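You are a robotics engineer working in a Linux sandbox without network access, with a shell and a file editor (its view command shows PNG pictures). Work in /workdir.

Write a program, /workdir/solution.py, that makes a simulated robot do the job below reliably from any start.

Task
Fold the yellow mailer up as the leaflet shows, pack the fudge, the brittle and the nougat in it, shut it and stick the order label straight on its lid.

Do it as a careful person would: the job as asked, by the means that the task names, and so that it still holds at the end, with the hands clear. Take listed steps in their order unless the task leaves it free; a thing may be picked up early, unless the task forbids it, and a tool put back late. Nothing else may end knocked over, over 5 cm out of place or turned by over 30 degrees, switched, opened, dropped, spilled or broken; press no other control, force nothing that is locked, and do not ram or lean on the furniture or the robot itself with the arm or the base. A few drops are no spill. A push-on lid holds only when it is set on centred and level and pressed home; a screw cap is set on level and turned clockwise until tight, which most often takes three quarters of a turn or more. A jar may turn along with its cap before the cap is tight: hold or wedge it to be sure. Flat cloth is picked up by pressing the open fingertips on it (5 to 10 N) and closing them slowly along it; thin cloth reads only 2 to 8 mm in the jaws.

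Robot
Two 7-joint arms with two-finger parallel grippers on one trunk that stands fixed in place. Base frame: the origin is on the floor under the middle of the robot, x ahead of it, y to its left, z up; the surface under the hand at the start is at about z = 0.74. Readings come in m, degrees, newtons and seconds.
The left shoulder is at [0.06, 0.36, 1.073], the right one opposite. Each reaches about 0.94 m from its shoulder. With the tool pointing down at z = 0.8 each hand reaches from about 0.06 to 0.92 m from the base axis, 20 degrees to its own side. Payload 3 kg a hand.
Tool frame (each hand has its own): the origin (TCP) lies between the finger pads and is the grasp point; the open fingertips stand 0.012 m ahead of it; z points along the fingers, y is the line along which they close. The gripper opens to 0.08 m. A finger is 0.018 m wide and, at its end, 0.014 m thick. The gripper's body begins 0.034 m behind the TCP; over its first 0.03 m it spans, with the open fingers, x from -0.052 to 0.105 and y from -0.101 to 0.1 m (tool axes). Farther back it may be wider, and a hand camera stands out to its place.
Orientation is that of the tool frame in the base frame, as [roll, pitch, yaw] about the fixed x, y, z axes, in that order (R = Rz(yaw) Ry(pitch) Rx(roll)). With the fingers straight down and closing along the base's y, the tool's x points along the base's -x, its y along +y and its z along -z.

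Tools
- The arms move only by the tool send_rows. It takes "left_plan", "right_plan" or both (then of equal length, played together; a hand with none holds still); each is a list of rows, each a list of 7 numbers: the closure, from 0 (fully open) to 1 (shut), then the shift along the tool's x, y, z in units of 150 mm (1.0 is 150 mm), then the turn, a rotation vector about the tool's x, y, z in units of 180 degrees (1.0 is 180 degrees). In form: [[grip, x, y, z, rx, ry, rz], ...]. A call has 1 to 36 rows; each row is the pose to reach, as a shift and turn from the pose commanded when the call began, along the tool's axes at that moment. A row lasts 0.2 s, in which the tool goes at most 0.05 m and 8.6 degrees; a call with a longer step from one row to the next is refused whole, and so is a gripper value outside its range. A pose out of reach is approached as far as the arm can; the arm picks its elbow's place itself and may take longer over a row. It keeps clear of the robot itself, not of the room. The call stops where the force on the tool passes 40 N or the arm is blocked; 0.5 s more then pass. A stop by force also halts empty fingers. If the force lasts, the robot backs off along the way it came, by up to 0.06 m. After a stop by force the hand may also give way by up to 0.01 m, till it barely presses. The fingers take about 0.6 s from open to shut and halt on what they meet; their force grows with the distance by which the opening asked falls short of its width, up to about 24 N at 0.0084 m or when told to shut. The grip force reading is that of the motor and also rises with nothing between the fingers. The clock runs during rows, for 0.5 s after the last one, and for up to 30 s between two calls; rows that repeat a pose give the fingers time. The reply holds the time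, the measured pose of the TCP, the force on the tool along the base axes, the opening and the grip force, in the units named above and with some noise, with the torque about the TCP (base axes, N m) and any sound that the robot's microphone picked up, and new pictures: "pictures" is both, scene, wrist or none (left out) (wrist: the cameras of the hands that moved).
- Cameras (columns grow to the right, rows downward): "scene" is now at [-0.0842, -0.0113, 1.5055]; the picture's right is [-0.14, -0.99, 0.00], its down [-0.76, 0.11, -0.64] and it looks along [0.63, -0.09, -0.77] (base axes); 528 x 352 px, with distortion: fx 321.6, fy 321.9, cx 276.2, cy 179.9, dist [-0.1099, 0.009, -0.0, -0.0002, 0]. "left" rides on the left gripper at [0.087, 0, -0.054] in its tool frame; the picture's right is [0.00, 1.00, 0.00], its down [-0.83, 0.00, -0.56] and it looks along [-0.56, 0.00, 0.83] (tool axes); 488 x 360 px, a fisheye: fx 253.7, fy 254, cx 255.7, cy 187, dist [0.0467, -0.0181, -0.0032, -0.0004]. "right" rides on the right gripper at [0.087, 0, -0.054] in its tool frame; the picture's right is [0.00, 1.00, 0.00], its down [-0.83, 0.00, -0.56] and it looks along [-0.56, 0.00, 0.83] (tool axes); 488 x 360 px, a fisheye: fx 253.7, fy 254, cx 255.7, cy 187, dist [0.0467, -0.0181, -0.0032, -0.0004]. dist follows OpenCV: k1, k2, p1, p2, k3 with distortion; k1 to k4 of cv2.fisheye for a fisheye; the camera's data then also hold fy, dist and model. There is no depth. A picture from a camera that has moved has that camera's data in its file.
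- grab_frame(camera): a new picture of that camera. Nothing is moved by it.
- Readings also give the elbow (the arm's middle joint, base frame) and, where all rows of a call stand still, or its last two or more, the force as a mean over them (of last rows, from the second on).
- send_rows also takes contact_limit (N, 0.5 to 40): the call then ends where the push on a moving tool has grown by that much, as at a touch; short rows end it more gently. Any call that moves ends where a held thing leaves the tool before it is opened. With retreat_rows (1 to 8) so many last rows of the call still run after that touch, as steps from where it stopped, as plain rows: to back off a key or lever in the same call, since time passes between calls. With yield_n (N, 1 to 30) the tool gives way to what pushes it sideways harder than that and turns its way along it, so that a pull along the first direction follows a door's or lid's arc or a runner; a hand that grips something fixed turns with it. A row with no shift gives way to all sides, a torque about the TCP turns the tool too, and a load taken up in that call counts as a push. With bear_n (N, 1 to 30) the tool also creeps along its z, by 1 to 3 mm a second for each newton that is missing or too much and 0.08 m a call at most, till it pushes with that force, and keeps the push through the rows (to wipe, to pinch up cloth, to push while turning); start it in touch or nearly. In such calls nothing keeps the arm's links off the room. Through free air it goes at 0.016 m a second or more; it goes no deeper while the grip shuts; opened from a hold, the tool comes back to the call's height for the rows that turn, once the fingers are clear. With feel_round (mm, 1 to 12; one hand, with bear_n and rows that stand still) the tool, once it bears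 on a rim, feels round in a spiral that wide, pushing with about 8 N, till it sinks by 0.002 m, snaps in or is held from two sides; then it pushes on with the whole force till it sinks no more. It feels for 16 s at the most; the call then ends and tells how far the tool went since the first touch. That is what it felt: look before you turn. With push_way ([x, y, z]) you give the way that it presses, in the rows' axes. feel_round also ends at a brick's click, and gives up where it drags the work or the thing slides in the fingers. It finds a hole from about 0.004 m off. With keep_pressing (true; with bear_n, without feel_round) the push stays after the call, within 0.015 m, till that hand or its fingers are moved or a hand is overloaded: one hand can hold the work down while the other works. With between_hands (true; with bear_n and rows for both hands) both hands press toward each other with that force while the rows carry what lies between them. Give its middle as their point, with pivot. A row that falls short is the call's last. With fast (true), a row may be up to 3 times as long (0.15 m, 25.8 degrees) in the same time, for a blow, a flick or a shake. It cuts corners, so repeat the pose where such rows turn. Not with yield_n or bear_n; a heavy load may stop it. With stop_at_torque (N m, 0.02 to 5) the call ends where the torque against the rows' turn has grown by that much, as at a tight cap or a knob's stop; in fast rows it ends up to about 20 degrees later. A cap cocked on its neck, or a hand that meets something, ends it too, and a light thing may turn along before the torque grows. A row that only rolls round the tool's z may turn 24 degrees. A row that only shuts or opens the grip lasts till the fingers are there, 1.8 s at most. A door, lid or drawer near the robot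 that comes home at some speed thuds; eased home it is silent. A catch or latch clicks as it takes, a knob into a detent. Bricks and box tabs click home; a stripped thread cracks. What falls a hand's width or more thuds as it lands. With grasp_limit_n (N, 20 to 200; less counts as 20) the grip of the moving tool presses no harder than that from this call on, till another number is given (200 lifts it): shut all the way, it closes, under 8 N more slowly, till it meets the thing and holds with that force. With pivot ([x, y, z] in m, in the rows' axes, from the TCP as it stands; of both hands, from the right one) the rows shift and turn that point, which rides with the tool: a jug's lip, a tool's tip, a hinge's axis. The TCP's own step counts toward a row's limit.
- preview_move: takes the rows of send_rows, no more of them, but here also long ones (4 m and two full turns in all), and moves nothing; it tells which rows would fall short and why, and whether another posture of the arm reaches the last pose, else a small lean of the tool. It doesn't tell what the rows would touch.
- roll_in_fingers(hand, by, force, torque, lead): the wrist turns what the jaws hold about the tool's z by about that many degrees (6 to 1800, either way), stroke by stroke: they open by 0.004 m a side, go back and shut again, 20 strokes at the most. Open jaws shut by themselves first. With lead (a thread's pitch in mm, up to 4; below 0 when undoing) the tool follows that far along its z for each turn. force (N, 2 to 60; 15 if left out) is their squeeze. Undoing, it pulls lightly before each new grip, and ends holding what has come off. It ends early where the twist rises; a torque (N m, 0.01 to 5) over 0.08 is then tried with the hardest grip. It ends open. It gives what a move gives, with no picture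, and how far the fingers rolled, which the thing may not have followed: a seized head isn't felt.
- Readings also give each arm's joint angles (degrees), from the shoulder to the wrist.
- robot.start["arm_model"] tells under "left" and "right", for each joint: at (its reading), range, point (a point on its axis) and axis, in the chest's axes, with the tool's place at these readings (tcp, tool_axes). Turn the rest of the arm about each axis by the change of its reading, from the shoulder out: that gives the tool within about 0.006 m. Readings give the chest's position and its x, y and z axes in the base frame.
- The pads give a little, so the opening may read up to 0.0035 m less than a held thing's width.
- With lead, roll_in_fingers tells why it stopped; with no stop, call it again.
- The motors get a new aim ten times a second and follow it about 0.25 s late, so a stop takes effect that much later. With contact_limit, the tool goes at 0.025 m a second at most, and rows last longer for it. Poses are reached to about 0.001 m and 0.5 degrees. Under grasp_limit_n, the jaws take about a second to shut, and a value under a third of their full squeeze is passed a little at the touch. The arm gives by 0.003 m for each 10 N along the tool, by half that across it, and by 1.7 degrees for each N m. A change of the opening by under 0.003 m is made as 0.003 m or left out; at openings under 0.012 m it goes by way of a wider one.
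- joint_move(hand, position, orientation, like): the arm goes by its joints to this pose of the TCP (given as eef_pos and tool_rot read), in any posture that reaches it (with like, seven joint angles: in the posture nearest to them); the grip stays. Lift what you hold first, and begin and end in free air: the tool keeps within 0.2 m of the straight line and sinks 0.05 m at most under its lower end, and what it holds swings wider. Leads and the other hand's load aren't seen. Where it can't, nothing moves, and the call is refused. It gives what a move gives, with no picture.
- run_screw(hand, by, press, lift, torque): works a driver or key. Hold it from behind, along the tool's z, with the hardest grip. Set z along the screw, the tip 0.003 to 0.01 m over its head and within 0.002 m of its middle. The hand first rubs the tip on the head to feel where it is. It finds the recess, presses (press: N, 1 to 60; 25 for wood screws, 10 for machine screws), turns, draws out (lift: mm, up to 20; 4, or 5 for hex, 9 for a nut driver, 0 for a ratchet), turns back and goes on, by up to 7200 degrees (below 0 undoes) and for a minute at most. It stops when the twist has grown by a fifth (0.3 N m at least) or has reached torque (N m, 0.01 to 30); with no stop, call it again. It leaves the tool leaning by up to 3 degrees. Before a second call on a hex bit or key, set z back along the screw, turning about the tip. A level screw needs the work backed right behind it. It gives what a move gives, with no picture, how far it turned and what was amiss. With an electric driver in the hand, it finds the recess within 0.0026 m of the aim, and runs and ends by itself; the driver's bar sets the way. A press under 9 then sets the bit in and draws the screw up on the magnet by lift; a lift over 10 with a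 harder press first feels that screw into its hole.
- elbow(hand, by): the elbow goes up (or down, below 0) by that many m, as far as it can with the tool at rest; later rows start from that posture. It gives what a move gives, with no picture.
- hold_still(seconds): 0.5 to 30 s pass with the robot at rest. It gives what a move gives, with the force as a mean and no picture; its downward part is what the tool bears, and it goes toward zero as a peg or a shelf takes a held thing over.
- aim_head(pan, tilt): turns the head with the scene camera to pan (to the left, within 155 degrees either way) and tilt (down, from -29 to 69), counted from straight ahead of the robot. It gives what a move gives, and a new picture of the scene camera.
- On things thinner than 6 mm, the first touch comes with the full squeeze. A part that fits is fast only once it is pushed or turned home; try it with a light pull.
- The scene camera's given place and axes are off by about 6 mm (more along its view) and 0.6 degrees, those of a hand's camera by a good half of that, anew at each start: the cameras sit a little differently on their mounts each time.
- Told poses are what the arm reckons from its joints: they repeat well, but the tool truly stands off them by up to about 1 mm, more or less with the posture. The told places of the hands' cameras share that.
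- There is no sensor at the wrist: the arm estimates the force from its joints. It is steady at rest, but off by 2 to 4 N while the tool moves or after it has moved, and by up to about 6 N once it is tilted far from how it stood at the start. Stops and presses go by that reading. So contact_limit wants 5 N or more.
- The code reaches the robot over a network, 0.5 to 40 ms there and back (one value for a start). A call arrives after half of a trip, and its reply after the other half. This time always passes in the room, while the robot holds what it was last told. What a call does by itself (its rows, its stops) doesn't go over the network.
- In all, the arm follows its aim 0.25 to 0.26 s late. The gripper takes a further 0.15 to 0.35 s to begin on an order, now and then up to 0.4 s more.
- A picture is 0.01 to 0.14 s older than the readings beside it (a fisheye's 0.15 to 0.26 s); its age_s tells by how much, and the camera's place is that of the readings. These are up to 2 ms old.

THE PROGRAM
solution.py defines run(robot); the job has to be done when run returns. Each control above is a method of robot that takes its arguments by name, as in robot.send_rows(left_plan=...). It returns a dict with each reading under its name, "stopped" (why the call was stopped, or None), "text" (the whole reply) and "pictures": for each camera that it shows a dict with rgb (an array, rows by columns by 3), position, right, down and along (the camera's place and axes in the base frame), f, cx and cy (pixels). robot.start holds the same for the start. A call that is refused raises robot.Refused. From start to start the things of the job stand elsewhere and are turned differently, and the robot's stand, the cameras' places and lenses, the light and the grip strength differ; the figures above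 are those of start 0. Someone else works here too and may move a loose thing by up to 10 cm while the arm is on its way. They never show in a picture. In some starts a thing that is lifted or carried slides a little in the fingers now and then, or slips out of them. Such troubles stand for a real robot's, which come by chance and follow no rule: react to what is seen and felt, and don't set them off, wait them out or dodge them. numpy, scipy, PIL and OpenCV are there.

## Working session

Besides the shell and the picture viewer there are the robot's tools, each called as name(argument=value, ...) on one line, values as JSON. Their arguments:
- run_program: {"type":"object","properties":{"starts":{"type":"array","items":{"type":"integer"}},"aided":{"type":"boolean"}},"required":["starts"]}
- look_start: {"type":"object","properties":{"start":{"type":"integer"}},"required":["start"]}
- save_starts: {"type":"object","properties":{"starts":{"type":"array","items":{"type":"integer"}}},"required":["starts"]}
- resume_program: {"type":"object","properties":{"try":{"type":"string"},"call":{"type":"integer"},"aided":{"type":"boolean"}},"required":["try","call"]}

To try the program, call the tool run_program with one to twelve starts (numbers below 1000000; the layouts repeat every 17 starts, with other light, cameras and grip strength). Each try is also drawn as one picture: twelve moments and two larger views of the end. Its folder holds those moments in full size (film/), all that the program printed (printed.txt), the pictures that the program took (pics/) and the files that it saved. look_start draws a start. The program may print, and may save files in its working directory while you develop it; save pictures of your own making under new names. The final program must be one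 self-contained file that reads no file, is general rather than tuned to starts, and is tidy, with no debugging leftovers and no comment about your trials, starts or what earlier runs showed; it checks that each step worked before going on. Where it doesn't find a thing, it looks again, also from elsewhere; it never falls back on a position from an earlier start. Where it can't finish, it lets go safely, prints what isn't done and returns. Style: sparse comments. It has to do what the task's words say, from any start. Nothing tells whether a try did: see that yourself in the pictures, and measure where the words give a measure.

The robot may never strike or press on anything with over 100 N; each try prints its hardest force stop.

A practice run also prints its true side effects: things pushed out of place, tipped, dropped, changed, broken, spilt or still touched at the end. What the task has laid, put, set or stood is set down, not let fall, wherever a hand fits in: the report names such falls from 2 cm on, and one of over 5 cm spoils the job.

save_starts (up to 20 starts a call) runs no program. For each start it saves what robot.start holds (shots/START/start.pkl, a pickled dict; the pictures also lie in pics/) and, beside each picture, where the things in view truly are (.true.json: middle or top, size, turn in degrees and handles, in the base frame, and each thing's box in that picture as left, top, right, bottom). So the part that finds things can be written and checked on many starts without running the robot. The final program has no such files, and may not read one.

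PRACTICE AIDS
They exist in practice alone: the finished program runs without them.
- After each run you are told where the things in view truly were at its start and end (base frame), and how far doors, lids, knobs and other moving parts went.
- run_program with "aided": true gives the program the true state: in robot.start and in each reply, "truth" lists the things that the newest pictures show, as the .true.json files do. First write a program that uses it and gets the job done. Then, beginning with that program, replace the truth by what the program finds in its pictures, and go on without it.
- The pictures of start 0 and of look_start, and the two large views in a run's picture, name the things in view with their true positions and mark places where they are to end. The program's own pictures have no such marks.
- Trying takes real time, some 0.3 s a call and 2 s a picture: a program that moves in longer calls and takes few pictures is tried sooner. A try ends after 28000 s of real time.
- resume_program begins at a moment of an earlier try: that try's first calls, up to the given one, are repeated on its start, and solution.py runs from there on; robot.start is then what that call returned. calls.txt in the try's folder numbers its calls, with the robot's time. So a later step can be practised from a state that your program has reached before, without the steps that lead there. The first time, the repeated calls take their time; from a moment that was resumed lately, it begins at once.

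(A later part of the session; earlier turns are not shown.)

```bash
cd /workdir; cat src/a_motion.py; cat src/c_fold.py
```

```text
"""Folds the mailer, packs the three sweets, shuts it and labels it. Lengths in mm, angles in degrees."""
import re
from contextlib import suppress

import cv2
import numpy as np
from scipy import ndimage
from scipy.spatial import KDTree
from scipy.spatial.transform import Rotation

HANDS = ('left', 'right')
OTHER = {'left': 'right', 'right': 'left'}
HAND = {-1: 'left', 1: 'right'}
SIDE = {'left': -1, 'right': 1}
SHOULDER = {'left': np.array([60, 360, 1073]), 'right': np.array([60, -360, 1073])}
TABLE = 740
TIP = 12.2
FLIP = np.diag([1., -1., -1.])


class Failed(Exception):
    """The job can't go on."""


class Blocked(Exception):
    """A move was cut short."""


def sin(a):
    return np.sin(np.radians(a))


def cos(a):
    return np.cos(np.radians(a))


def wrap(a, span=360):
    return (a + span / 2) % span - span / 2


def heading(v):
    return np.degrees(np.arctan2(v[1], v[0]))


def turn(vector):
    return cv2.Rodrigues(np.radians(np.asarray(vector, float)))[0]


def spin(a):
    return turn((0, 0, a))


def tilt(lean):
    return turn((-lean[1], lean[0], 0))


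def arc(a0, a1, by=8):
    return np.linspace(a0, a1, int(np.ceil(abs(a1 - a0) / by)) + 1)


class Pose:
    """A TCP place, the hand camera's bearing, the way the hand leans, and the jaws' opening."""

    def __init__(self, p, az, lean=(0, 0), gap=None):
        self.p, self.az, self.lean, self.gap = np.array(p, float), az, np.array(lean, float), gap

    @staticmethod
    def of(p, R, gap):
        up = -R[:, 2]
        lean = up[:2] / max(np.hypot(*up[:2]), 1e-9) * np.degrees(np.arccos(min(1, up[2])))
        return Pose(p, heading(tilt(lean).T @ R[:, 0]), lean, gap)

    @property
    def R(self):
        return tilt(self.lean) @ spin(self.az) @ FLIP

    def but(self, shift=(0, 0, 0), **changes):
        return Pose(**{**vars(self), 'p': self.p + shift, **changes})


class Frame:
    """Level axes u, v, h with their origin on the table; with side = -1 the u axis is mirrored."""

    def __init__(self, origin, yaw, side=1):
        self.o, self.yaw, self.side = np.array(origin, float), wrap(yaw), side
        self.R = spin(yaw) * (side, 1, 1)

    def world(self, p):
        return self.o + np.asarray(p, float) @ self.R.T

    def local(self, p):
        return (np.asarray(p, float) - self.o) @ self.R

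    def sub(self, u, v, yaw=0):
        return Frame(self.world((u, v, 0)), self.yaw + self.side * yaw, self.side)

    def half(self, side):
        return Frame(self.o, self.yaw, side)

    def pose(self, p, az, lean=(0, 0), gap=None, at=(0, 0)):
        """The pose that puts the point `at` of the fingertips' end plane on p."""
        tcp = np.array(p, float) - tilt(lean) @ (at[0], at[1], -TIP)
        return Pose(self.world(tcp), self.yaw + (az if self.side > 0 else 180 - az), self.R[:2, :2] @ lean, gap)


ROOM = Frame((0, 0, TABLE), 0)


def wrist_turn(hand, p, az):
    """How far the last joint stands from the middle of its range."""
    out = p - SHOULDER[hand]
    return wrap(az - np.degrees(np.arctan2(out[..., 1], out[..., 0])) + 135 * SIDE[hand])


class Rehearsal:
    """Stands in for the arms and only notes the poses."""

    def __init__(self, aim=()):
        self.aim, self.steps, self.clicks = dict(aim), [], 0

    def play(self, ways, **options):
        for i in range(max(map(len, ways.values()))):
            self.aim.update({hand: way[min(i, len(way) - 1)] for hand, way in ways.items()})
            self.steps.append(dict(self.aim))

    def go(self, hand, *way, **options):
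        return self.play({hand: way}, **options)

    def wait(self, seconds):
        pass

    def holds(self, hand, low, high):
        pass


class Arms(Rehearsal):
    def __init__(self, robot):
        super().__init__()
        self.robot, self.reply = robot, robot.start
        self.aim = {hand: self.measured(hand) for hand in HANDS}

    def note(self, reply):
        self.reply = reply
        self.clicks += sum(line.count('click') for line in reply['text'].splitlines() if 'heard' in line)

    def twist(self, hand):
        return abs(self.reply[hand + '_joint angles'][2])

    def gap(self, hand):
        return 1000 * self.reply[hand + '_finger_gap']

    def measured(self, hand):
        R = Rotation.from_euler('xyz', self.reply[hand + '_tool_rot'], degrees=True).as_matrix()
        return Pose.of(1000 * np.array(self.reply[hand + '_eef_pos']), R, self.gap(hand))

    def rows(self, hand, poses):
        p, R = self.aim[hand].p, self.aim[hand].R
        return [[float(np.clip(1 - q.gap / 80, 0, 1)), *map(float, (q.p - p) @ R / 150),
                 *map(float, Rotation.from_matrix(R.T @ q.R).as_rotvec() / np.pi)] for q in poses]

    def interpolate(self, ways, step, swing):
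        last = {hand: self.aim[hand] for hand in ways}
        paths = {hand: [] for hand in ways}
        for i in range(max(map(len, ways.values()))):
            legs, n = {}, 1
            for hand, way in ways.items():
                a, b = last[hand], way[min(i, len(way) - 1)]
                b = b.but(gap=a.gap if b.gap is None else b.gap)
                swung = wrist_turn(hand, b.p, b.az) - wrist_turn(hand, a.p, a.az)
                b.az = a.az + swung + wrap(b.az - a.az - swung)
                angle = abs(b.az - a.az) + np.linalg.norm(b.lean - a.lean)
                n = max(n, int(np.ceil(max(np.linalg.norm(b.p - a.p) / step, angle / swing) - 1e-6)))
                legs[hand], last[hand] = (a, b), b
            for hand, (a, b) in legs.items():
                paths[hand] += [Pose(a.p + t * (b.p - a.p), a.az + t * (b.az - a.az), a.lean + t * (b.lean - a.lean),
                                     a.gap + t * (b.gap - a.gap)) for t in np.arange(1, n + 1) / n]
        return paths

    def play(self, ways, step=45, swing=8.3, patience=0, **options):
        """Moves each hand through its poses, in step with the other, and goes on after so many stops by force."""
        while len(next(iter(ways.values()))):
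            paths = self.interpolate(ways, step, swing)
            turned = np.max([[abs(q.az - path[0].az) for q in path] for path in paths.values()], 0)
            size = int(np.argmax(np.r_[turned[:36] > 130, True]))
            self.note(self.robot.send_rows(**{hand + '_plan': self.rows(hand, path[:size]) for hand, path in paths.items()}, **options))
            stopped, text = self.reply['stopped'] or '', self.reply['text']
            if re.search(r'row \d+', stopped):
                size = min(size, int(re.search(r'row (\d+)', stopped)[1]))
            self.aim.update({hand: path[size - 1] for hand, path in paths.items()})
            off = max(np.linalg.norm(self.measured(hand).p - self.aim[hand].p) for hand in paths)
            if stopped or 'as far as the arm can' in text and off > 3:
                for hand in HANDS if stopped else paths:
                    self.aim[hand] = self.measured(hand).but(gap=self.aim[hand].gap)
                rep(self, 'STOP ' + stopped + ' off %.0f' % off)
                if stopped and 'left the tool' not in stopped:
                    patience, size = patience - 1, size - 1
                if patience < 0 or off > (25 if stopped else 15):
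                    raise Blocked(stopped or 'out of reach')
            ways = {hand: path[size:] for hand, path in paths.items()}

    def unwind(self, hand, pose):
        """Goes to the pose by the joints, with the elbow up and the wrist untwisted."""
        like = [float(SIDE[hand] * heading(pose.p - SHOULDER[hand])), -35, 0, 145, 0, 70, 0]
        with suppress(self.robot.Refused):
            self.note(self.robot.joint_move(hand=hand, position=(pose.p / 1000).tolist(), like=like,
                                            orientation=Rotation.from_matrix(pose.R).as_euler('xyz', degrees=True).tolist()))
            self.aim[hand] = self.measured(hand).but(gap=self.aim[hand].gap); rep(self, '== unwound')

    def raise_elbow(self, hand):
        with suppress(self.robot.Refused):
            self.note(self.robot.elbow(hand=hand, by=0.3))
            rep(self, '== elbow')

    def wait(self, seconds):
        self.note(self.robot.hold_still(seconds=seconds))

    def holds(self, hand, low, high):
        if self.gap(hand) > high:
            self.wait(1)
        if not low <= self.gap(hand) <= high:
            raise Blocked('missed the grip')


def shove(a, B, goal):
    """Slides the flat mailer to the goal under both hands' fingertips, which slip by about a third of their way."""
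    start, end = (F.world((0, 48, 0)) for F in (B, goal))

    def at(t, h):
        middle, turned = start + (1.5 * t - 0.25) * (end - start), 1.5 * (t - 0.5) * wrap(goal.yaw - B.yaw)
        return {hand: Frame(middle, turned - 90 * SIDE[hand]).pose((112, 0, CARD + h), 0, (10, 0), 0, at=(8.75, 0)) for hand in HANDS}
    for stations, step in (([(0, 70), (0, 5)], 45), ([(0, -5)], 1.6), ([(t, -5) for t in np.linspace(0, 1, 6)], 10), ([(1, 70)], 45)):
        a.play({hand: [at(*station)[hand] for station in stations] for hand in HANDS}, step=step, patience=2); rep(a, 'shove')


def corner(H, v, h, yaw=20):
    """An upright hand, camera outward and turned by yaw, whose leading fingertip corner is at (0, v, h)."""
    return H.pose((0, v, h), yaw - 90, (0, 0), 0, at=(0, 8.75 * cos(yaw) + 13.3 * abs(sin(yaw))))


def behind(H, length, t, lean=15, bite=12, push=1):
    """The hand whose fingertips reach `bite` past the edge of a panel that stands at the angle t on the crease H."""
    v, h = -(length - push) * cos(t) - 1.4 * sin(t), length * sin(t) + 1.4 - 1.4 * cos(t)
    pitch = min(np.interp(t, (85, 130), (lean, 24)), 15 + 0.45 * max(h - bite * (sin(t) if t > 90 else 1), 0))
    along = max(t, 90 - pitch)
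    bite = min(bite, (h - 1.5 - 17.5 * sin(pitch)) / sin(along))
    return H.pose((0, v + bite * cos(along), h - bite * sin(along)), -90, (0, -pitch), 40, at=(0, 8.75))


def crack(a, hand, H, length, holder, top, by, preload):
    """Lifts a flat panel by friction on its edge, far enough for the crease to take a set."""
    other, H2 = OTHER[hand], H.sub(0, 2)
    a.play({hand: [corner(H, -length - 7, h) for h in (80, 7)], other: [holder(H2).but((0, 0, h)) for h in (80, 7)]})
    a.go(hand, corner(H, -length - 7, -0.4), corner(H, -length + 2, -0.4), step=2.2, patience=2)
    a.go(other, holder(H2).but((0, 0, -7)), step=1.6, patience=3); rep(a, 'hold')

    def on(t, r):
        return corner(H2, -r * cos(t), r * sin(t) - 0.4)
    a.go(hand, on(0, length - preload), step=2, patience=1); rep(a, 'pre')
    with suppress(Blocked):
        a.go(hand, *[on(t, length - np.interp(t, (0, 20), (preload, 3))) for t in arc(0, top, by)[1:]]); rep(a, 'top')
    a.wait(1)
    a.go(hand, on(top * 0.9, length - 2), on(top * 0.8, length + 2), *[on(t, length + 14) for t in arc(top * 0.7, top * 0.4)], step=15)


def front_holder(H):
    return H.pose((0, 96, CARD), 90, (0, 18), 70, at=(0, 8.75))


def back_holder(H):
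    return H.pose((0, 76, CARD), 90, (0, -4), 70, at=(0, -8.75))


def crack_front(a, B, hand):
    crack(a, hand, B.sub(-25, -58.9), 58.4, front_holder, 45, 2.5, 3)


def crack_back(a, B, hand):
    crack(a, hand, B.sub(0, 58.9, 180), 226.6, back_holder, 36, 1.3, 2)


def reach_under(a, hand, holder, way, depth=7):
    """Holds the floor down, unless the other hand does so already, and brings the hand to the lifted edge."""
    other = OTHER[hand]
    if other not in a.aim or np.linalg.norm(a.aim[other].p - holder.p) > 25:
        a.play({hand: [way[0].but((0, 0, 80))], other: [holder.but((0, 0, h)) for h in (80, 7)]})
    a.go(other, holder.but((0, 0, -depth)), step=1.6, patience=3); rep(a, 'hold')
    a.go(hand, way[0].but((0, 0, 5)), step=15)
    a.go(hand, way[0], step=2.5, patience=1)
    a.go(hand, *way[1:], step=6, patience=1)


def raise_front(a, B, hand, start=16):
    H, length = B.sub(-25, -58.9), 58.4
    start = np.clip(start, 16, 100)
    reach_under(a, hand, front_holder(H), [behind(H, length + 13, start), behind(H, length, start)]); rep(a, 'in')
    a.go(hand, *[behind(H, length, t) for t in arc(start, 135, 5)[1:]]); rep(a, 'f135')
    a.go(hand, *[behind(H, length, t, bite=14).but((0, 0, -np.interp(t, (134, 153), (0, 7)))) for t in arc(136, 154, 2)], step=2)
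    a.wait(8); rep(a, 'held')
    a.go(hand, *[behind(H, length + 3, t) for t in arc(145, 75)], behind(H, length + 50, 65))
    a.go(OTHER[hand], front_holder(H).but((0, 0, 110)))


def under_lid(B, t, push=2):
    return behind(B.sub(0, 58.9, 180), 226.6, t, lean=35, bite=22, push=push)


def raise_back(a, B, hand, start=4):
    """Raises back wall and lid by the flap's edge as far as the holding hand allows."""
    start, holder = np.clip(start, 4, 60), back_holder(B.sub(0, 58.9, 180))
    reach_under(a, hand, holder, [under_lid(B, start, -10), under_lid(B, start)]); rep(a, 'in')
    a.play({hand: [under_lid(B, t) for t in np.r_[arc(4, 30, 2), arc(33, 60, 3), arc(64, 84, 4)] if t > start],
            OTHER[hand]: [a.aim[OTHER[hand]]]}, patience=2); rep(a, 'b84')
    a.wait(2)
    a.go(hand, *[under_lid(B, t, -2) for t in arc(76, 26, 6)], under_lid(B, 22, -40)); rep(a, 'rest')
    a.go(OTHER[hand], holder.but((0, 0, 90)))


def fold_back(a, B, hand, side, start=26, top=153):
    """With the other hand on a side strip, folds the back wall well past upright."""
    H, start = B.sub(0, 58.9, 180), np.clip(start, 10, 100)
    holder = H.pose((side * 190, 59, CARD), 90 - 90 * side, (side * 15, 0), 70, at=(side * 8.75, 0))

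    def low(t):
        return behind(H, 59.5, t, lean=24, bite=15).but((0, 0, -np.interp(t, (134, 153), (0, 7))))
    reach_under(a, hand, holder, [under_lid(B, start - 8, -30).but(H.R @ (0, -30, 0)), under_lid(B, start)], 5); rep(a, 'in')
    a.go(hand, *[under_lid(B, t) for t in arc(start, 125, 5)[1:]]); rep(a, 'b125')
    a.go(hand, behind(H, 226.6, 125, lean=24, bite=22, push=2), low(125), step=15); rep(a, 'slid')
    a.go(hand, *map(low, arc(125, 146, 2)), step=2.5); rep(a, 'over')
    for t in arc(150, top, 4):
        a.wait(3)
        a.go(hand, low(t), step=1.5); rep(a, 'more')
    a.wait(8); rep(a, 'held')
    away = low(115).but(H.R @ (0, -80, 10))
    a.go(hand, *map(low, arc(top, 118, 5)), away, step=8)
    a.play({hand: [away.but(H.R @ (0, -20, 130))], OTHER[hand]: [holder.but((0, 0, 100))]})


def clamp(B, side, lean=8, h=32, gap=0, back=0):
    """The pinch on the front wall, near its end."""
    return B.half(side).pose((78.5 - 0.56 * lean, -58.9 - back, h), 0, (lean, 0), gap)


def pinch_front(a, B, hand, side, lean=12, press=3):
    a.go(hand, clamp(B, side, lean, 80, 40, 55), clamp(B, side, lean, 70, 40, 4), clamp(B, side, lean, 32, 40, 4))
    a.go(hand, clamp(B, side, lean, gap=14), *[clamp(B, side, lean)] * 3)
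    a.holds(hand, 1.2, 5)
    if press:
        a.go(hand, clamp(B, side, lean, 32 - press), step=2)


def release(a, B, hand):
    eased = a.aim[hand].but((0, 0, 3))
    above = eased.but((*eased.lean * 0.7, 40), gap=36)
    a.go(hand, eased, *[eased.but(gap=36)] * 3, above, above.but(B.R @ (0, -45, 20)))


BACK_EAR = np.array([(-55, 44, 30, 15, 32, -3, 78), (-25, 46, 30, 15, 32, -3, 78), (0, 48, 32, 13, 30, 0, 78),
                     (30, 48, 30, -5, 28, 0, 72), (60, 46, 35, -45, 24, -13, 56), (100, 36, 38, -75, 14, -15, 40),
                     (135, 36, 38, -84, 8, -12, 28)]).T


def ear_pose(S, k, t, r, h, az, lean, gap):
    """One fingertip behind an ear (k = 1 front, -1 back) that stands at the angle t, at r from its crease."""
    along, push = np.array([cos(t), k * sin(t)]), np.array([-sin(t), k * cos(t)])
    x, y = np.array([cos(az), sin(az)]), np.array([-sin(az), cos(az)])
    p = np.array([94.9, -k * 58.9]) + r * along - (8.75 * abs(push @ x) + 6.65 * abs(push @ y) + 1.4) * push
    return S.pose((*(p - 8 * sin(np.array(lean))), h), az, lean, gap, at=y * (gap / 2 + 6.65))


def back_ear(a, B, side):
    S, hand = B.half(side), HAND[side]

    def at(t):
        r, h, az, out, fore, gap = (np.interp(t, BACK_EAR[0], column) for column in BACK_EAR[1:])
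        return ear_pose(S, -1, t, r, h, az, (out, fore), gap)
    a.go(hand, at(-55).but(S.R @ (50, 0, 70)), at(-55).but(S.R @ (30, 0, 10)), *map(at, arc(-55, 135))); rep(a, 'be135')
    a.wait(3)
    a.go(hand, *map(at, arc(125, 70, 12)), at(70).but(S.R @ (10, -10, 50)))


def front_ear(a, B, side):
    def at(t):
        return ear_pose(B.half(side), 1, t, 30, 37, 0, (0, 0), 76)
    a.go(HAND[side], at(-50).but((0, 0, 50)), *map(at, arc(-50, 145, 10))); rep(a, 'fe145')
    a.wait(3)
    a.go(HAND[side], *map(at, arc(130, 60, 12)), at(60).but((0, 0, 60)))


def strip_pose(S, t, push=2):
    """Shut fingers that carry the edge of the straight side strip at the angle t."""
    lean, az, bite = np.interp(t, (10, 30, 60, 95), (20, 25, 20, 5)), np.interp(t, (35, 75), (0, -90)), np.interp(t, (10, 35), (14, 17))
    edge = (98.3, 1.4) + (123.7 - push) * np.array([cos(t), sin(t)]) + 1.4 * np.array([sin(t), -cos(t)])
    along = max(t, 90 - lean)
    u, h = edge - bite * np.array([cos(along), sin(along)])
    return S.pose((u, np.interp(t, (45, 92), (-5, -22)), h), az, (lean, 0), 0, at=(-8.75 * abs(cos(az)) - 13.3 * abs(sin(az)), 0))


def astride(S, u, h, gap, roll=0):
    return S.pose((u, -22, h), -90, (roll, -8), gap)


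def raise_side(a, B, side):
    """The holding hand tips the blank so that the other gets under the side strip, stands it up and turns it over."""
    S, hand, other = B.half(side), HAND[side], HAND[-side]
    held = a.aim[other]
    tipped = held.but(S.R @ (-7.2, 0, 8.2), lean=held.lean + S.R[:2, :2] @ (-9, 0))

    def over(k, gap=56):
        u, h = (98.3, 1.4) + sum(r * np.array([cos(t), sin(t)]) for r, t in ((59.1, 91), (6.7, 91 + k / 2), (46, 91 + k), (1.4, 1 + k)))
        return S.pose((u, -22, h), -90, (0, 0), gap, at=(-13.3 - 28, 0))
    outside = strip_pose(S, 10, -20)
    a.go(hand, outside.but((0, 0, 80)))
    a.go(other, tipped, step=3, swing=3); rep(a, 'rolled')
    a.go(hand, outside.but((0, 0, 8)))
    a.go(hand, outside, step=2.5)
    a.go(hand, strip_pose(S, 10), step=6); rep(a, 'under')
    a.go(other, held.but((0, 0, 4)), step=3, swing=2)
    a.go(other, held, step=1.5); rep(a, 'lowered')
    a.go(hand, *[strip_pose(S, t) for t in np.r_[arc(13, 45, 3), arc(50, 92, 5)]]); rep(a, 's92')
    a.go(hand, *[over(35, gap) for gap in (0, 14, 28, 42, 56, 56, 56)]); rep(a, 'open')
    a.go(hand, *map(over, arc(35, 80, 6)[1:]), astride(S, 86, 53, 56), step=8); rep(a, 'flat')
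    a.go(hand, *[astride(S, 81, 52, 44)] * 2, step=5); rep(a, 'astride')


def regain_side(a, B, side, start):
    """Gets astride a side strip that is half folded, and stands it up again."""
    S, hand = B.half(side), HAND[side]

    def at(t):
        return astride(S, 98.3 - 20 * sin(t) + 45 * cos(t), 20 * cos(t) + 45 * sin(t), 56, min(90 - t, 28))
    a.go(hand, at(start).but(S.R @ (35, 0, 75)), at(start).but(S.R @ (10, 0, 20)))
    a.go(hand, *map(at, arc(start, 90, 5)), astride(S, 81, 47, 44), step=6); rep(a, 'regained')


def stand_side(a, B, side, folds):
    if folds['top', side] + folds['inner', side] > 50:
        regain_side(a, B, side, np.clip(folds['outer', side], 35, 80))
    else:
        raise_side(a, B, side)


def latch(a, B, side):
    """Squeezes the inner wall to the outer one under the palm, which drives its tabs into the slots as the jaws open."""
    S, hand, clicks = B.half(side), HAND[side], a.clicks
    a.go(hand, astride(S, 82, 22, 42, -7), step=6); rep(a, 'down')
    a.go(hand, *[astride(S, 100.5 - gap / 2, 22, gap, -7) for gap in (35, 28, 21, 14, 14)]); rep(a, 'near')
    for h in (18.5, 17, 20, 18, 16):
        a.go(hand, *[astride(S, 94, 22, 14, -3)] * 2, astride(S, 94, h, 14, -3), step=2); rep(a, 'palm')
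        a.go(hand, *[astride(S, 95, h, 0, -3)] * 6); rep(a, 'shut')
        a.go(hand, astride(S, 95, 12, 0, -3), step=1.6, patience=1); rep(a, 'pressed')
        a.go(hand, *[astride(S, 95, 12, 20, -3)] * 5, patience=1); rep(a, 'opened')
        a.go(hand, astride(S, 95, 9, 20), step=1.6, patience=1); rep(a, 'home')
        a.go(hand, astride(S, 95, 22, 20), step=5)
        if a.clicks >= clicks + 2:
            break
    a.go(hand, astride(S, 93, 90, 30))


def first_side(a, B, side, folds):
    """While the first wall latches, the holding hand props the back wall upright by the far wing."""
    other = HAND[-side]

    def prop(v, out=0):
        return B.half(-side).pose((122 + out, v, 130), 0, (30, 0), 0, at=(0, -13.3))
    stand_side(a, B, side, folds)
    release(a, B, other)
    a.go(other, prop(-60, 70), prop(115, 70), prop(115))
    a.go(other, *[prop(46 - 70 * sin(folds['lid']))] * 2, step=8); rep(a, 'poked')
    latch(a, B, side)
    a.go(other, prop(80), prop(80, 70), prop(-40, 70))


def second_side(a, B, side, folds):
    stand_side(a, B, side, folds)
    latch(a, B, side)
```

```bash
cd /workdir; cat src/d_lid.py src/e_plan.py
```

```text
def on_lid(lid, s, n=0):
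    """(v, h) of the point s along the lid and n off its inner face; lid is 0 when upright and 90 when shut."""
    return np.array([58.9 - s * sin(lid) - n * cos(lid), 60.9 + s * cos(lid) - n * sin(lid)])


def on_flap(lid, flap, r, n=0):
    return on_lid(lid, 114.3 + r * cos(flap) - n * sin(flap), r * sin(flap) + n * cos(flap))


def side_grip(B, side, h=36, gap=0, back=0):
    return B.half(side).pose((95, -33 - back, h), -90, (0, -14), gap)


def pinch_side(a, B, side):
    a.go(HAND[side], side_grip(B, side, 100, 50, 20), side_grip(B, side, 36, 50))
    a.go(HAND[side], side_grip(B, side, 36, 22), *[side_grip(B, side)] * 3)
    a.holds(HAND[side], 6, 14)
    a.go(HAND[side], side_grip(B, side, 33), step=2)


def flap_grip(B, side, lid, flap, gap=0, r=30):
    return B.half(side).pose((50, *on_flap(lid, flap, r)), 0, (0, -lid - flap), gap)


def pinch_flap(a, B, side, lid, flap):
    a.go(HAND[side], flap_grip(B, side, lid, flap, 76, 75), flap_grip(B, side, lid, flap, 76))
    a.go(HAND[side], flap_grip(B, side, lid, flap, 20), *[flap_grip(B, side, lid, flap)] * 3); rep(a, 'pinched')
    a.holds(HAND[side], 1.2, 5)


def lean_lid(a, B, side, lid=5, by=27):
    """Sets the lid back, so that its wing is out of the rising side strip's way."""
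    pinch_flap(a, B, side, lid, 0)
    a.go(HAND[side], *[flap_grip(B, side, lid - (lid + by) * t, 8 * t) for t in np.linspace(0, 1, 8)]); rep(a, 'leaned')
    a.wait(2)
    a.go(HAND[side], *[flap_grip(B, side, -8, 0, gap) for gap in (0, 50, 50, 50)], flap_grip(B, side, -8, 0, 50, 75))


def bend_flap(a, B, side, lid=0, flap=0):
    pinch_flap(a, B, side, lid, flap)
    a.go(HAND[side], *[flap_grip(B, side, lid - (lid + 35) * t, flap + (112 - flap) * t) for t in np.linspace(0, 1, 14)]); rep(a, 'bent')
    a.wait(3)
    a.go(HAND[side], flap_grip(B, side, -28, 90), *[flap_grip(B, side, -18, 66, gap) for gap in (0, 44, 44, 44)],
         flap_grip(B, side, -18, 66, 44, 85))


def turn_wing(a, B, side, lid=0, start=0):
    S, hand = B.half(side), HAND[side]

    def at(t, gap=0, out=0):
        r = 30 + out
        return S.pose((87 + r * cos(t), *on_lid(lid * (1 - t / 100), 78 + out, r * sin(t))), -t, (23 * cos(t), -23 * sin(t)), gap)
    a.go(hand, at(start, 70, 70), at(start, 70), at(start, 20), *[at(start)] * 3); rep(a, 'pinched')
    a.holds(hand, 1.2, 5)
    a.go(hand, *map(at, arc(start, 100, 6))); rep(a, 'turned')
    a.wait(3)
    a.go(hand, *map(at, arc(92, 58, 9)), *[at(58, 40)] * 3, at(58, 40, 45))


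def squeeze_wing(a, B, side):
    S, hand = B.half(side), HAND[side]

    def at(u, n, gap):
        return S.pose((u, *on_lid(0, 58, n)), 0, (64, 0), gap, at=(0, -gap / 2))
    a.go(hand, at(170, 15, 56).but((0, 0, 50)), at(125, 15, 56)); rep(a, 'beside')
    a.go(hand, at(78, 17, 56), step=8)
    a.go(hand, *[at(78, np.interp(gap, (25, 56), (22, 17)), gap) for gap in (45, 35, 25, 25, 25)], at(59, 22, 25), step=8)
    a.go(hand, *[at(59, 15.6, 17)] * 4); rep(a, 'squeezed')
    a.wait(3)
    a.go(hand, *[at(59, 20, 44)] * 3, at(125, 20, 44), at(190, 20, 44).but((0, 0, 60)))


def press_lid(a, B, side, start=72):
    def at(lid):
        return B.half(side).pose((20, *on_lid(lid, 88, -1.4)), 0, (0, -5), 70, at=(0, 35))
    a.go(HAND[side], *map(at, arc(start, 88, 3))); rep(a, 'l88')
    a.go(HAND[side], at(90).but((0, 0, -6)), step=1.5); rep(a, 'home')
    a.wait(3)
    a.go(HAND[side], at(90).but((0, 0, 8)), step=3)
    a.go(HAND[side], at(90).but((0, 0, 80)))


def shut_lid(a, B, side, start=-14):
    """Spans lid and flap like a tent, which steers the flap in behind the front wall."""
    S, hand = B.half(side), HAND[side]

    def tent(lid, s, front, back):
        return S.pose((20, *on_lid(lid, s, (front - back) / 2)), 0, (0, -lid), front + back)

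    def span(lid, flap=112, s=88):
        back, front = on_lid(lid, s, -1.4), on_flap(lid, flap, 30, -1.4)
        return S.pose((20, *(back + front) / 2), 0, (0, -heading(back - front)), np.linalg.norm(back - front))

    def leave(lid, lean, gap):
        return S.pose((20, *on_lid(lid, 88, -1.4)), 0, (0, -lean), gap, at=(0, gap / 2))
    a.go(hand, tent(start, 175, 24, 40), tent(start, 145, 24, 40))
    a.go(hand, tent(start, 108, 24, 40), tent(-8, 106, 26, 25), tent(-5, 105, 27, 12), *[span(-2, 110, 104)] * 3,
         span(-1, 111, 96), span(0), step=6); rep(a, 'span')
    release(a, B, HAND[-side])
    a.go(HAND[-side], side_grip(B, -side, 150, 40, 60).but(S.R @ (-110, 0, 0)))
    a.go(hand, *map(span, arc(3, 70, 3))); rep(a, 'l70')
    a.go(hand, leave(70, 20, 46), leave(71, 10, 56), *[leave(72, 5, 70)] * 2); rep(a, 'open')
    press_lid(a, B, side)


def label_grip(F, v, h, gap):
    """The lower finger's tip at the label's end. The hand comes from the side, but bends the label only lengthwise."""
    straight = F.pose((14, v, h), 180, (0, -38), gap, at=(0, -gap / 2))
    return Pose.of(straight.p, straight.R @ turn((0, 52, 0)), gap)


def peel(a, F, hand):
    a.go(hand, label_grip(F, -79, 150, 32), label_grip(F, -69, 66, 32))
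    a.go(hand, label_grip(F, -39, 66, 32), step=8); rep(a, 'at label')
    a.go(hand, *[label_grip(F, -28 - 0.34 * gap, 83.5 - 0.55 * gap, gap) for gap in (24, 16, 8, 0, 0, 0)]); rep(a, 'pinched')
    a.go(hand, label_grip(F, -24, 92, 0), label_grip(F, -4, 124, 0), step=4)
    a.go(hand, label_grip(F, -4, 165, 0), step=6); rep(a, 'peeled')
    a.holds(hand, 0.15, 2)


def lay_label(a, L):
    """Lays the label's free end on the lid, where the left hand presses it on while the right one gets free of the glue."""
    def finger(h):
        return L.pose((-4, 21, h), 122, (-30, 33), 0)
    a.play({'right': [label_grip(L, 2, 165, 0)], 'left': [finger(150).but(L.R @ (-150, 30, 0))]})
    a.go('right', label_grip(L, 2, 126, 0)); rep(a, 'over')
    a.go('right', *[label_grip(L, v, h, 0) for v, h in ((2, 115), (-8.5, 103), (-15.5, 92), (-19.5, 82))], step=2.5); rep(a, 'laid')
    a.go('left', finger(100).but(L.R @ (-50, 20, 0)), finger(80)); rep(a, 'above')
    a.go('left', *[finger(64)] * 4, step=2); rep(a, 'pressed')
    a.go('right', *[label_grip(L, -19.5, 82, gap) for gap in (4, 8, 12, 16, 20, 20, 20)]); rep(a, 'open')
    a.go('right', label_grip(L, -55, 82, 20), step=2); rep(a, 'drawn')
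    a.go('right', label_grip(L, -70, 140, 20))
    a.go('left', finger(80), step=4)
    a.go('left', finger(150).but(L.R @ (-150, 30, 0)))


def smooth_label(a, L, hand):
    a.go(hand, L.pose((0, 26, 120), -90, gap=0))
    for u, v in ((0, 28), (14, 28), (-14, 28), (-14, 9), (14, 9), (14, -9), (-14, -9), (-14, -28), (14, -28)):
        a.go(hand, L.pose((u, v, 66), -90, gap=0), step=12)
        a.go(hand, *[L.pose((u, v, h), -90, gap=0) for h in (57, 57, 57, 66)], step=3)
    a.go(hand, L.pose((0, 0, 120), -90, gap=0))


SQUEEZE = 4.5


def sweet_grip(F, az, h, gap):
    return Pose(F.o + (0, 0, TIP + h), az, gap=gap)


def lower(a, hand, pose, slack):
    """Goes down to the pose, or until something bears the hand no more than `slack` above it."""
    try:
        a.go(hand, pose, step=5, contact_limit=9)
    except Blocked:
        if a.aim[hand].p[2] > pose.p[2] + slack:
            raise


def open_and_rise(a, hand, gap, shift=(0, 0, 0)):
    opened = a.aim[hand].but(shift, gap=gap)
    a.go(hand, *[opened] * 4, opened.but((0, 0, 85)))


def pick(a, F, hand, az, width):
    gap = min(width + 26, 80)
    a.go(hand, sweet_grip(F, az, 26, gap))
    lower(a, hand, sweet_grip(F, az, 7, gap), 3)
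    a.go(hand, *[sweet_grip(F, az, 7, width - SQUEEZE)] * 4); rep(a, 'gripped')
    a.holds(hand, width - 6, width + 3)
    a.go(hand, sweet_grip(F, az, 30, width - SQUEEZE), step=12)


def set_down(a, F, hand, az, width):
    a.go(hand, sweet_grip(F, az, 30, width - SQUEEZE), step=35)
    a.holds(hand, width - 6, width + 3)
    lower(a, hand, sweet_grip(F, az, 7.5, width - SQUEEZE), 10); rep(a, 'down')
    open_and_rise(a, hand, min(width + 18, 80))


def put_in(a, B, hand, u):
    """Takes a sweet low to the mailer, over its wall and down: beside a wall, or with u = 0 between the other two."""
    side, lean, gap = SIDE[hand], -6 * np.sign(u), 40 - SQUEEZE
    u0, v0, _ = B.local(a.aim[hand].p) if hand in a.aim else (0, 0, 0)
    out = side * max(side * u0, 255)
    if v0 > 60:
        a.go(hand, a.aim[hand].but(B.R @ (out - u0, 0, 0)), step=35)
    a.go(hand, B.pose((side * 240, -8, 30), -90, gap=gap), B.pose((side * 160, -8, 45), -90, gap=gap), step=35)
    a.holds(hand, 34, 43)
    a.go(hand, *[B.pose((x, -4, h), -90, (lean, 0), gap) for x, h in ((side * 140, 80), (u, 80), (u, 40))], step=25)
    a.holds(hand, 34, 43)
    lower(a, hand, B.pose((u, -4, 21.5 if u == 0 else 13), -90, (lean, 0), gap), 10); rep(a, 'in')
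    open_and_rise(a, hand, 47, B.R @ (lean / 2, 0, 0))


HAND_SHAPE = np.array([(x, y, z) for z, xs, ys in ((-34, (-15, 15), (-100, -50, 0, 50, 100)), (-75, (-31, 31), (-100, 0, 100)),
                                                   (-45, (-52,), (-18, 18)), (-35, (70, 105), (-20, 20)), (-75, (105,), (0,)),
                                                   (-140, (-45, 45), (-45, 45)), (-220, (-50, 50), (-50, 50)))
                       for x in xs for y in ys])


def hand_points(pose):
    tips = [(x, y * (pose.gap / 2 + 14), TIP) for x in (-9, 9) for y in (-1, 1)]
    return np.vstack([HAND_SHAPE, tips]) @ pose.R.T + pose.p


def excess(x, limit, scale):
    return np.square(np.maximum(x - limit, 0) / scale)


class Sweep:
    """The room and the reach that the gestures play(arms, frame) need, and the headings at which the arms suit them."""

    def __init__(self, play, folds=None, yaw=0, slack=180):
        self.yaw, self.slack, rehearsal = yaw, slack, Rehearsal()
        play(rehearsal, ROOM)
        poses = {hand: list({id(s[hand]): s[hand] for s in rehearsal.steps if hand in s}.values()) for hand in rehearsal.aim}
        card = [face[0] for face in Mailer(ROOM, folds).faces()] if folds else []
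        points = np.vstack([hand_points(pose) for way in poses.values() for pose in way] + card) - ROOM.o
        points = points[np.argsort(points[:, 2])]
        self.points = points[np.unique(np.round(points[:, :2] / 15), axis=0, return_index=True)[1]]
        self.poses = {hand: self.pack(way[::len(way) // 60 + 1]) for hand, way in poses.items()}

    @staticmethod
    def pack(poses):
        up = np.array([-pose.R[:, 2] for pose in poses])
        return np.array([pose.p - ROOM.o for pose in poses]) + 207 * up, up, np.array([pose.az for pose in poses])

    def clearance(self, table, origins, yaw):
        points = self.points @ spin(yaw).T
        low, tall = points[points[:, 2] < FEEDER + 8], points[points[:, 2] < 275]
        tall = tall - 0.3 * tall[:, 2:] * (1, 0, 0)
        return np.minimum(table.room('feeder', origins[:, None] + low).min(1, initial=999),
                          table.room('leaflet', origins[:, None] + tall).min(1, initial=999))

    def strain(self, origins, yaw):
        cost = 0
        for hand, (wrist, up, az) in self.poses.items():
            wrist, up = origins[:, None] + wrist @ spin(yaw).T, up @ spin(yaw).T
            out = wrist - SHOULDER[hand]
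            along = (out * up).sum(2)
            stretch = np.hypot(along, np.sqrt((out * out).sum(2) - along ** 2) - 88)
            cost += (excess(stretch, 680, 12) + excess(-stretch, -270, 30) + excess(-wrist[..., 0], -270, 20) +
                     excess(abs(wrist_turn(hand, wrist, az + yaw)), 140, 6)).max(1)
        return cost

    def cost(self, table, origins, yaw, wanted=30, rim=110):
        askew = excess(abs(wrap(yaw - self.yaw)), self.slack, 4)
        if askew > 50:
            return np.full(len(origins), 1e4 + askew)
        overhang = -table.room('edge', origins[:, None] + self.points[self.points[:, 2] < 8] @ spin(yaw).T).min(1, initial=999)
        return (askew + self.strain(origins, yaw) + excess(-self.clearance(table, origins, yaw), -wanted, 6) +
                excess(overhang, 0, 40) + excess(-table.room('edge', origins), -rim, 15))

    def cost_at(self, table, frame):
        return float(self.cost(table, frame.o[None], frame.yaw)[0])

    def low_points(self, frame):
        return frame.world(self.points[self.points[:, 2] < 35])


def plan_drag(table, box, goals, holds):
    """The cheapest way to bring the mailer to where one of the goals has room: the hold's key and the frames on the way."""
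    pivot = np.array([0, 0 if box.folds['back'] > 60 else 48, 0])
    start = box.frame.world(pivot)
    x, y = (np.arange(start[i] - (start[i] - low) // 15 * 15, high, 15) for i, low, high in ((0, 330, 780), (1, -300, 300)))
    yaws = -90 + wrap(box.frame.yaw + 90) + np.arange(-240, 241, 6)
    yaws = yaws[abs(yaws + 90) < 186]
    places = spots(ROOM, x, y).reshape(-1, 3)
    shape = len(yaws), len(x), len(y)
    first = tuple(np.argmin(abs(axis - value)) for axis, value in ((wrap(yaws - box.frame.yaw), 0), (x, start[0]), (y, start[1])))

    def costs(sweep):
        return np.array([sweep.cost(table, places - spin(yaw) @ pivot, yaw) for yaw in yaws]).reshape(shape)
    ends, best = np.min([costs(goal) for goal in goals], 0) + excess(abs(y), 30, 150), (np.inf,)
    moves = np.indices((3, 3, 3)).reshape(3, -1).T - 1
    lengths = 0.06 * np.linalg.norm(moves * (1.5, 1, 1), axis=1)
    for key, hold in holds.items():
        toll = 0.2 * costs(hold)
        total = np.full(shape, 1e6)
        total[first] = 5 * toll[first]
        for _ in range(70):
            total = np.minimum(total, ndimage.grey_erosion(total, structure=-lengths.reshape(3, 3, 3), mode='nearest') + toll)
        price, way = (total + ends).min(), [np.array(np.unravel_index((total + ends).argmin(), shape))]
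        if price < best[0]:
            while tuple(way[-1]) != first:
                near = np.clip(way[-1] + moves, 0, np.array(shape) - 1)
                way.append(near[np.argmin(total[tuple(near.T)] + lengths + 1e6 * (near == way[-1]).all(1))])
            way = np.array([(x[i], y[j], yaws[k]) for k, i, j in way[::-1]])
            way[1:-1] = (way[:-2] + way[1:-1] + way[2:]) / 3
            best = price, key, [Frame(np.array([*p, TABLE]) - spin(yaw) @ pivot, yaw) for *p, yaw in way]
    return best[1:]
```

```bash
cd /workdir; cat src/f_job.py
```

```text
HIGH = TABLE + 265
ASIDE = {hand: Pose((400, -480 * SIDE[hand], 1030), 180, gap=80) for hand in HANDS}
REST = {hand: Pose((400, -330 * SIDE[hand], 1040), -110 * SIDE[hand]) for hand in HANDS}


def span(name, low, high):
    return [{name: t} for t in arc(low, high, 7)]


def distances(places, points):
    return KDTree(points[:, :2]).query(places[:, :2])[0]


def apart(A, B):
    return np.linalg.norm(A.o - B.o) + 2.5 * abs(wrap(A.yaw - B.yaw))


class Cell:
    """The arms and cameras, and what they have found out about the table."""

    def __init__(self, robot):
        self.robot, self.arms = robot, Arms(robot)
        self.mounts = {camera: np.zeros(7) for camera in ('scene', *HANDS)}
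        self.box = self.table = self.label = self.holder = None
        self.sweets = {}

    def views(self, *cameras):
        self.arms.wait(0.5)
        return [View(self.robot.grab_frame(camera=camera)['pictures'][camera], self.mounts[camera]) for camera in cameras]

    def station(self, hand):
        x, y, _ = self.box.frame.o if self.box else (500, 0, 0)
        return Pose((np.clip(x, 430, 590), y - 230 * SIDE[hand], HIGH), -90 * SIDE[hand], gap=80)

    def travel(self, targets, direct=False):
        """Takes hands up and apart, turns them where they have room, and brings them down on their targets."""
        a, ways = self.arms, {}

        def above(hand, pose, other):
            spread = max(0, 260 - SIDE[hand] * (other.p[1] - pose.p[1])) / len(targets)
            return [pose.but((0, 0, np.clip(HIGH - pose.p[2], 0, 40))),
                    Pose((pose.p[0], pose.p[1] - SIDE[hand] * spread, max(pose.p[2], HIGH)), pose.az, gap=pose.gap)]
        for hand, target in targets.items():
            now, other = a.aim[hand], OTHER[hand]
            if np.linalg.norm(now.p - target.p) < 40 and np.trace(now.R.T @ target.R) > 2.9:
                ways[hand] = [now] * 5 + [target]
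                continue
            near, over = above(hand, target, targets.get(other, a.aim[other]))
            turn_at = over if direct or abs(wrap(target.az - now.az)) < 30 else over.but(p=self.station(hand).p)
            ways[hand] = [*above(hand, now, a.aim[other]), turn_at, over, near, target]
        for i, options in ((0, {}), (2, dict(step=90, swing=20, fast=True)), (4, {})):
            moving = {hand: way[i:i + 2] for hand, way in ways.items()
                      if any(np.linalg.norm(q.p - a.aim[hand].p) + abs(wrap(q.az - a.aim[hand].az)) > 0.1 for q in way[i:i + 2])}
            if moving:
                a.play(moving, **options)

    def withdraw(self):
        """Lets go of whatever the fingers hold, draws both hands back and gives the arms their plain posture."""
        a, self.holder = self.arms, None
        for hand in HANDS:
            for _ in range(3):
                with suppress(Blocked):
                    pose = a.aim[hand]
                    if pose.p[2] < HIGH - 10:
                        pose = pose.but((0, 0, 3), gap=np.clip(a.gap(hand) + 10, 22, 80))
                        a.go(hand, *[pose] * 4, pose.but(-50 * pose.R[:, 2]), pose.but((0, 0, 60) - 70 * pose.R[:, 2]), step=12)
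                    break
        for hand in HANDS:
            with suppress(Blocked):
                self.travel({hand: REST[hand].but(az=a.aim[hand].az, gap=80)})
            a.unwind(hand, REST[hand])
            a.raise_elbow(hand)

    def straighten(self, hands):
        """Brings elbows that have drifted to the side back up."""
        a = self.arms
        hands = [hand for hand in hands if a.twist(hand) > 28]
        self.travel({hand: REST[hand].but(gap=a.aim[hand].gap) for hand in hands})
        for hand in hands:
            a.raise_elbow(hand)
            if a.twist(hand) > 28:
                a.unwind(hand, REST[hand])
                a.raise_elbow(hand)

    def let_go(self):
        if self.holder:
            hand, self.holder = self.holder, None
            release(self.arms, self.box.frame, hand)

    def persist(self, action, *arguments, tries=3):
        """Plays the action anew, from free hands, when it is cut short."""
        for _ in range(tries - 1):
            try:
                return action(*arguments)
            except Blocked as trouble:
                log('BLOCKED', trouble)
                self.withdraw()
        return action(*arguments)

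    def watch(self, *guesses):
        def action():
            self.travel({hand: self.station(hand) for hand in HANDS if hand != self.holder})
            self.look(*guesses)
        self.persist(action)

    def look(self, *guesses, cameras=('scene', *HANDS)):
        """Finds the mailer anew. Each guess lists the states that some of its creases may be in."""
        views = self.views(*cameras)
        box, share = track(views, self.box, guesses)
        box, share = seen(self, views, guesses, box, share)
        if share < 0.5:
            raise Blocked('the mailer is not in sight')
        self.box = box

    def perform(self, gesture, *arguments):
        """Brings the hands to where a gesture begins, makes sure that the mailer is still there, and plays it."""
        for n in range(4):
            B, rehearsal = self.box.frame, Rehearsal({self.holder: self.arms.aim[self.holder]} if self.holder else {})
            gesture(rehearsal, B, *arguments)
            firsts = {hand: next(step[hand] for step in rehearsal.steps if hand in step) for hand in rehearsal.aim if hand != self.holder}
            idle = {hand: self.station(hand) for hand in HANDS if hand != self.holder and hand not in firsts}
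            self.travel({hand: pose for hand, pose in idle.items() if self.arms.aim[hand].p[2] < HIGH - 5})
            self.straighten([] if n else firsts)
            self.travel(firsts)
            if not self.holder:
                self.look(cameras=('scene', *firsts))
            if apart(B, self.box.frame) > 40:
                raise Blocked('the mailer has been moved')
            if apart(B, self.box.frame) < 10:
                rep(self.arms, '== ' + gesture.__name__ + str(arguments))
                return gesture(self.arms, self.box.frame, *arguments)
        raise Blocked('the mailer does not lie still')

    def survey(self):
        """Finds the flat mailer, calibrates the cameras on it and maps the table."""
        for pan in (None, 0, 20, -20):
            self.travel(ASIDE, direct=True)
            if pan is not None:
                self.robot.aim_head(pan=pan, tilt=52)
            scene, = views = self.views('scene')
            self.box = find_blank(scene)
            if not self.box:
                continue
            x, y, _ = self.box.frame.world((0, 48, 0))
            for dx, dy, z, az, lean in ((-100, 150, 980, 170, 0), (0, 140, 1010, 0, -25), (0, 150, 960, 90, 0)):
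                self.arms.play({hand: [Pose((np.clip(x, 480, 560) + dx, y - dy * SIDE[hand], z), -az * SIDE[hand], (lean, 0))]
                                for hand in HANDS}, step=90, swing=20, fast=True)
                views += self.views(*HANDS)
            self.box, share = calibrate(views, self.box)
            self.table = Table(scene, self.box)
            self.label = find_label(scene, self.table.open)
            surveyed(self, views, share)
            if share > 0.85 and self.label:
                self.table.add_feeder(self.label)
                self.note_sweets([scene])
                return
        raise Failed('the mailer and the label feeder were not both found')

    def outside(self, points):
        u, v, _ = np.moveaxis(self.box.frame.local(points), -1, 0)
        return self.table.open(points) & ((abs(u) > 100) | (abs(v) > 62))

    def note_sweets(self, views, names=SWEETS):
        for name in names:
            for view in views:
                found = find_sweet(view, name, self.outside)
                if found:
                    self.sweets[name] = found
                    break

    def locate(self, name):
        """Finds a sweet with the head camera, else with the left hand's from round the mailer."""
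        for x, y in ((None, None), (400, 480), (480, 330), (680, 330), (480, 0), (650, 0)):
            if x:
                self.travel({'left': Pose((x, y, HIGH + 25), 180, gap=80), 'right': ASIDE['right']})
            self.sweets.pop(name, None)
            self.note_sweets(self.views('scene', 'left'), [name])
            if name in self.sweets:
                return
        raise Failed(f'the {name} is not to be found')

    def grips(self, name):
        """The ways to take a sweet, best first: cost, the hand's bearing and the width between the jaws."""
        F, ways = self.sweets[name], []
        card = np.vstack([face[0] for face in self.box.faces()])
        card = card[card[:, 2] > TABLE + 8]
        others = [G for other, G in self.sweets.items() if other != name]
        for turned in (0, 90, 180, 270):
            az, width = F.yaw + turned, SWEETS[name][2] if turned % 180 else 40
            pose = sweet_grip(F, az, 7, min(width + 26, 80))
            cost = Sweep(lambda a, _: a.go('left', pose.but(-F.o * (1, 1, 0)))).cost(self.table, F.o[None], 0, wanted=12, rim=0)[0]
            points = hand_points(pose)
            if len(card):
                cost += excess(-np.linalg.norm(points[:, None] - card, axis=2).min(), -30, 6)
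            for G in others:
                cost += excess(-np.max(abs(G.local(points[-4:])[:, :2]) - (37, 20), 1).min(), -4, 2)
            ways.append((cost + 6 * (width > 40) + abs(wrist_turn('left', F.o, az)) / 300, az, width))
        return sorted(ways)

    def take(self, name):
        """Looks at the sweet from right above it and picks it up. Returns the hand's bearing and the width held."""
        a = self.arms
        self.straighten(['left'])
        self.locate(name)
        for _ in range(5):
            F, (_, az, width) = self.sweets[name], self.grips(name)[0]
            hover = sweet_grip(F, az, 100, 80)
            if np.linalg.norm(a.aim['left'].p - hover.p) < 60 and abs(wrap(a.aim['left'].az - az)) < 45:
                a.go('left', hover)
            else:
                self.travel({'left': hover})
            view, = self.views('left')
            found = find_sweet(view, name, self.outside, ROOM.sub(*F.o[:2]), 130)
            sighted(self, name, view, found)
            if not found:
                self.locate(name)
                continue
            self.sweets[name] = found
            if np.linalg.norm(found.o - F.o) < 12 and abs(wrap(found.yaw - F.yaw, 180)) < 20:
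                az += wrap(found.yaw - az, 90)
                pick(a, found, 'left', az, width)
                return az, width
        raise Blocked(f'the {name} does not lie still')

    def set_aside(self, name, taken, az, width):
        """Sets the held sweet down where it is clear of the points taken and easy to pick up again."""
        here, places = self.sweets[name], spots(ROOM, np.arange(300, 760, 15), np.arange(100, 760, 15)).reshape(-1, 3)
        others = np.array([G.o for other, G in self.sweets.items() if other != name] + [(0, 0, 0)])
        reach = np.linalg.norm((places - SHOULDER['left'])[:, :2], axis=1)
        cost = (excess(-distances(places, taken), -130, 20) + excess(-distances(places, others), -110, 8) +
                excess(-self.table.room('edge', places), -55, 6) + excess(-self.table.room('leaflet', places), -140, 12) +
                excess(reach, 650, 20) + excess(-reach, -290, 20) + excess(-places[:, 1], -430, 120) +
                np.linalg.norm(places - here.o, axis=1) / 300)
        there = Frame(places[cost.argmin()], here.yaw)
        set_down(self.arms, there, 'left', az, width)
        self.sweets[name] = there

    def clear(self, taken):
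        """Moves the sweets that lie near any of these points."""
        self.note_sweets(self.views('scene'), list(self.sweets))
        for name in sorted(self.sweets, key=lambda name: -self.sweets[name].o[1]):
            outline = self.sweets[name].world([(u, v, 0) for u in (-37, 0, 37) for v in (-20, 20)])
            if distances(outline, taken).min() < 28:
                self.let_go()
                self.set_aside(name, taken, *self.take(name))

    def move_mailer(self, key, frames):
        self.let_go()
        if key:
            hand, side = key
            self.travel({OTHER[hand]: ASIDE[OTHER[hand]]})
            self.perform(pinch_front, hand, side, 8, 0)
            self.arms.go(hand, *[clamp(F, side) for F in frames[1:]], step=20, swing=6); rep(self.arms, 'dragged')
            self.box = self.box.but(frames[-1])
            release(self.arms, self.box.frame, hand)
            return self.watch()
        while frames:
            last = max([0] + [i for i, F in enumerate(frames) if apart(F, frames[0]) < 125 and abs(wrap(F.yaw - frames[0].yaw)) < 31])
            self.perform(shove, frames[last])
            self.box, frames = self.box.but(frames[last]), frames[last + 1:]
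            self.watch()

    def bring(self, goals):
        """Moves the mailer to where one of the goals has room, clears the sweets from there and returns the goal's key."""
        def costs(frame):
            return {key: goal.cost_at(self.table, frame) for key, goal in goals.items()}
        enough = 1.5
        for _ in range(3):
            if min(costs(self.box.frame).values()) < enough:
                break
            holds = {None: Sweep(lambda a, B: None, self.box.folds)} if self.box.folds['front'] < 60 else {
                (hand, side): Sweep(lambda a, B: a.go(hand, clamp(B, side)), self.box.folds) for hand in HANDS for side in (1, -1)}
            hold, frames = plan_drag(self.table, self.box, goals.values(), holds)
            ends = costs(frames[-1])
            enough = min(ends.values()) + 2
            planned(self, hold, frames, ends, min(costs(self.box.frame).values()))
            if min(costs(self.box.frame).values()) > enough:
                self.clear(np.vstack([holds[hold].low_points(F) for F in frames] + [goals[min(ends, key=ends.get)].low_points(frames[-1])]))
                self.move_mailer(hold, frames)
        key = min(goals, key=costs(self.box.frame).get)
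        self.clear(goals[key].low_points(self.box.frame))
        return key

    def hold(self, gesture, *arguments, hand):
        if self.holder != hand:
            self.let_go()
            self.perform(gesture, *arguments)
            self.holder = hand
```

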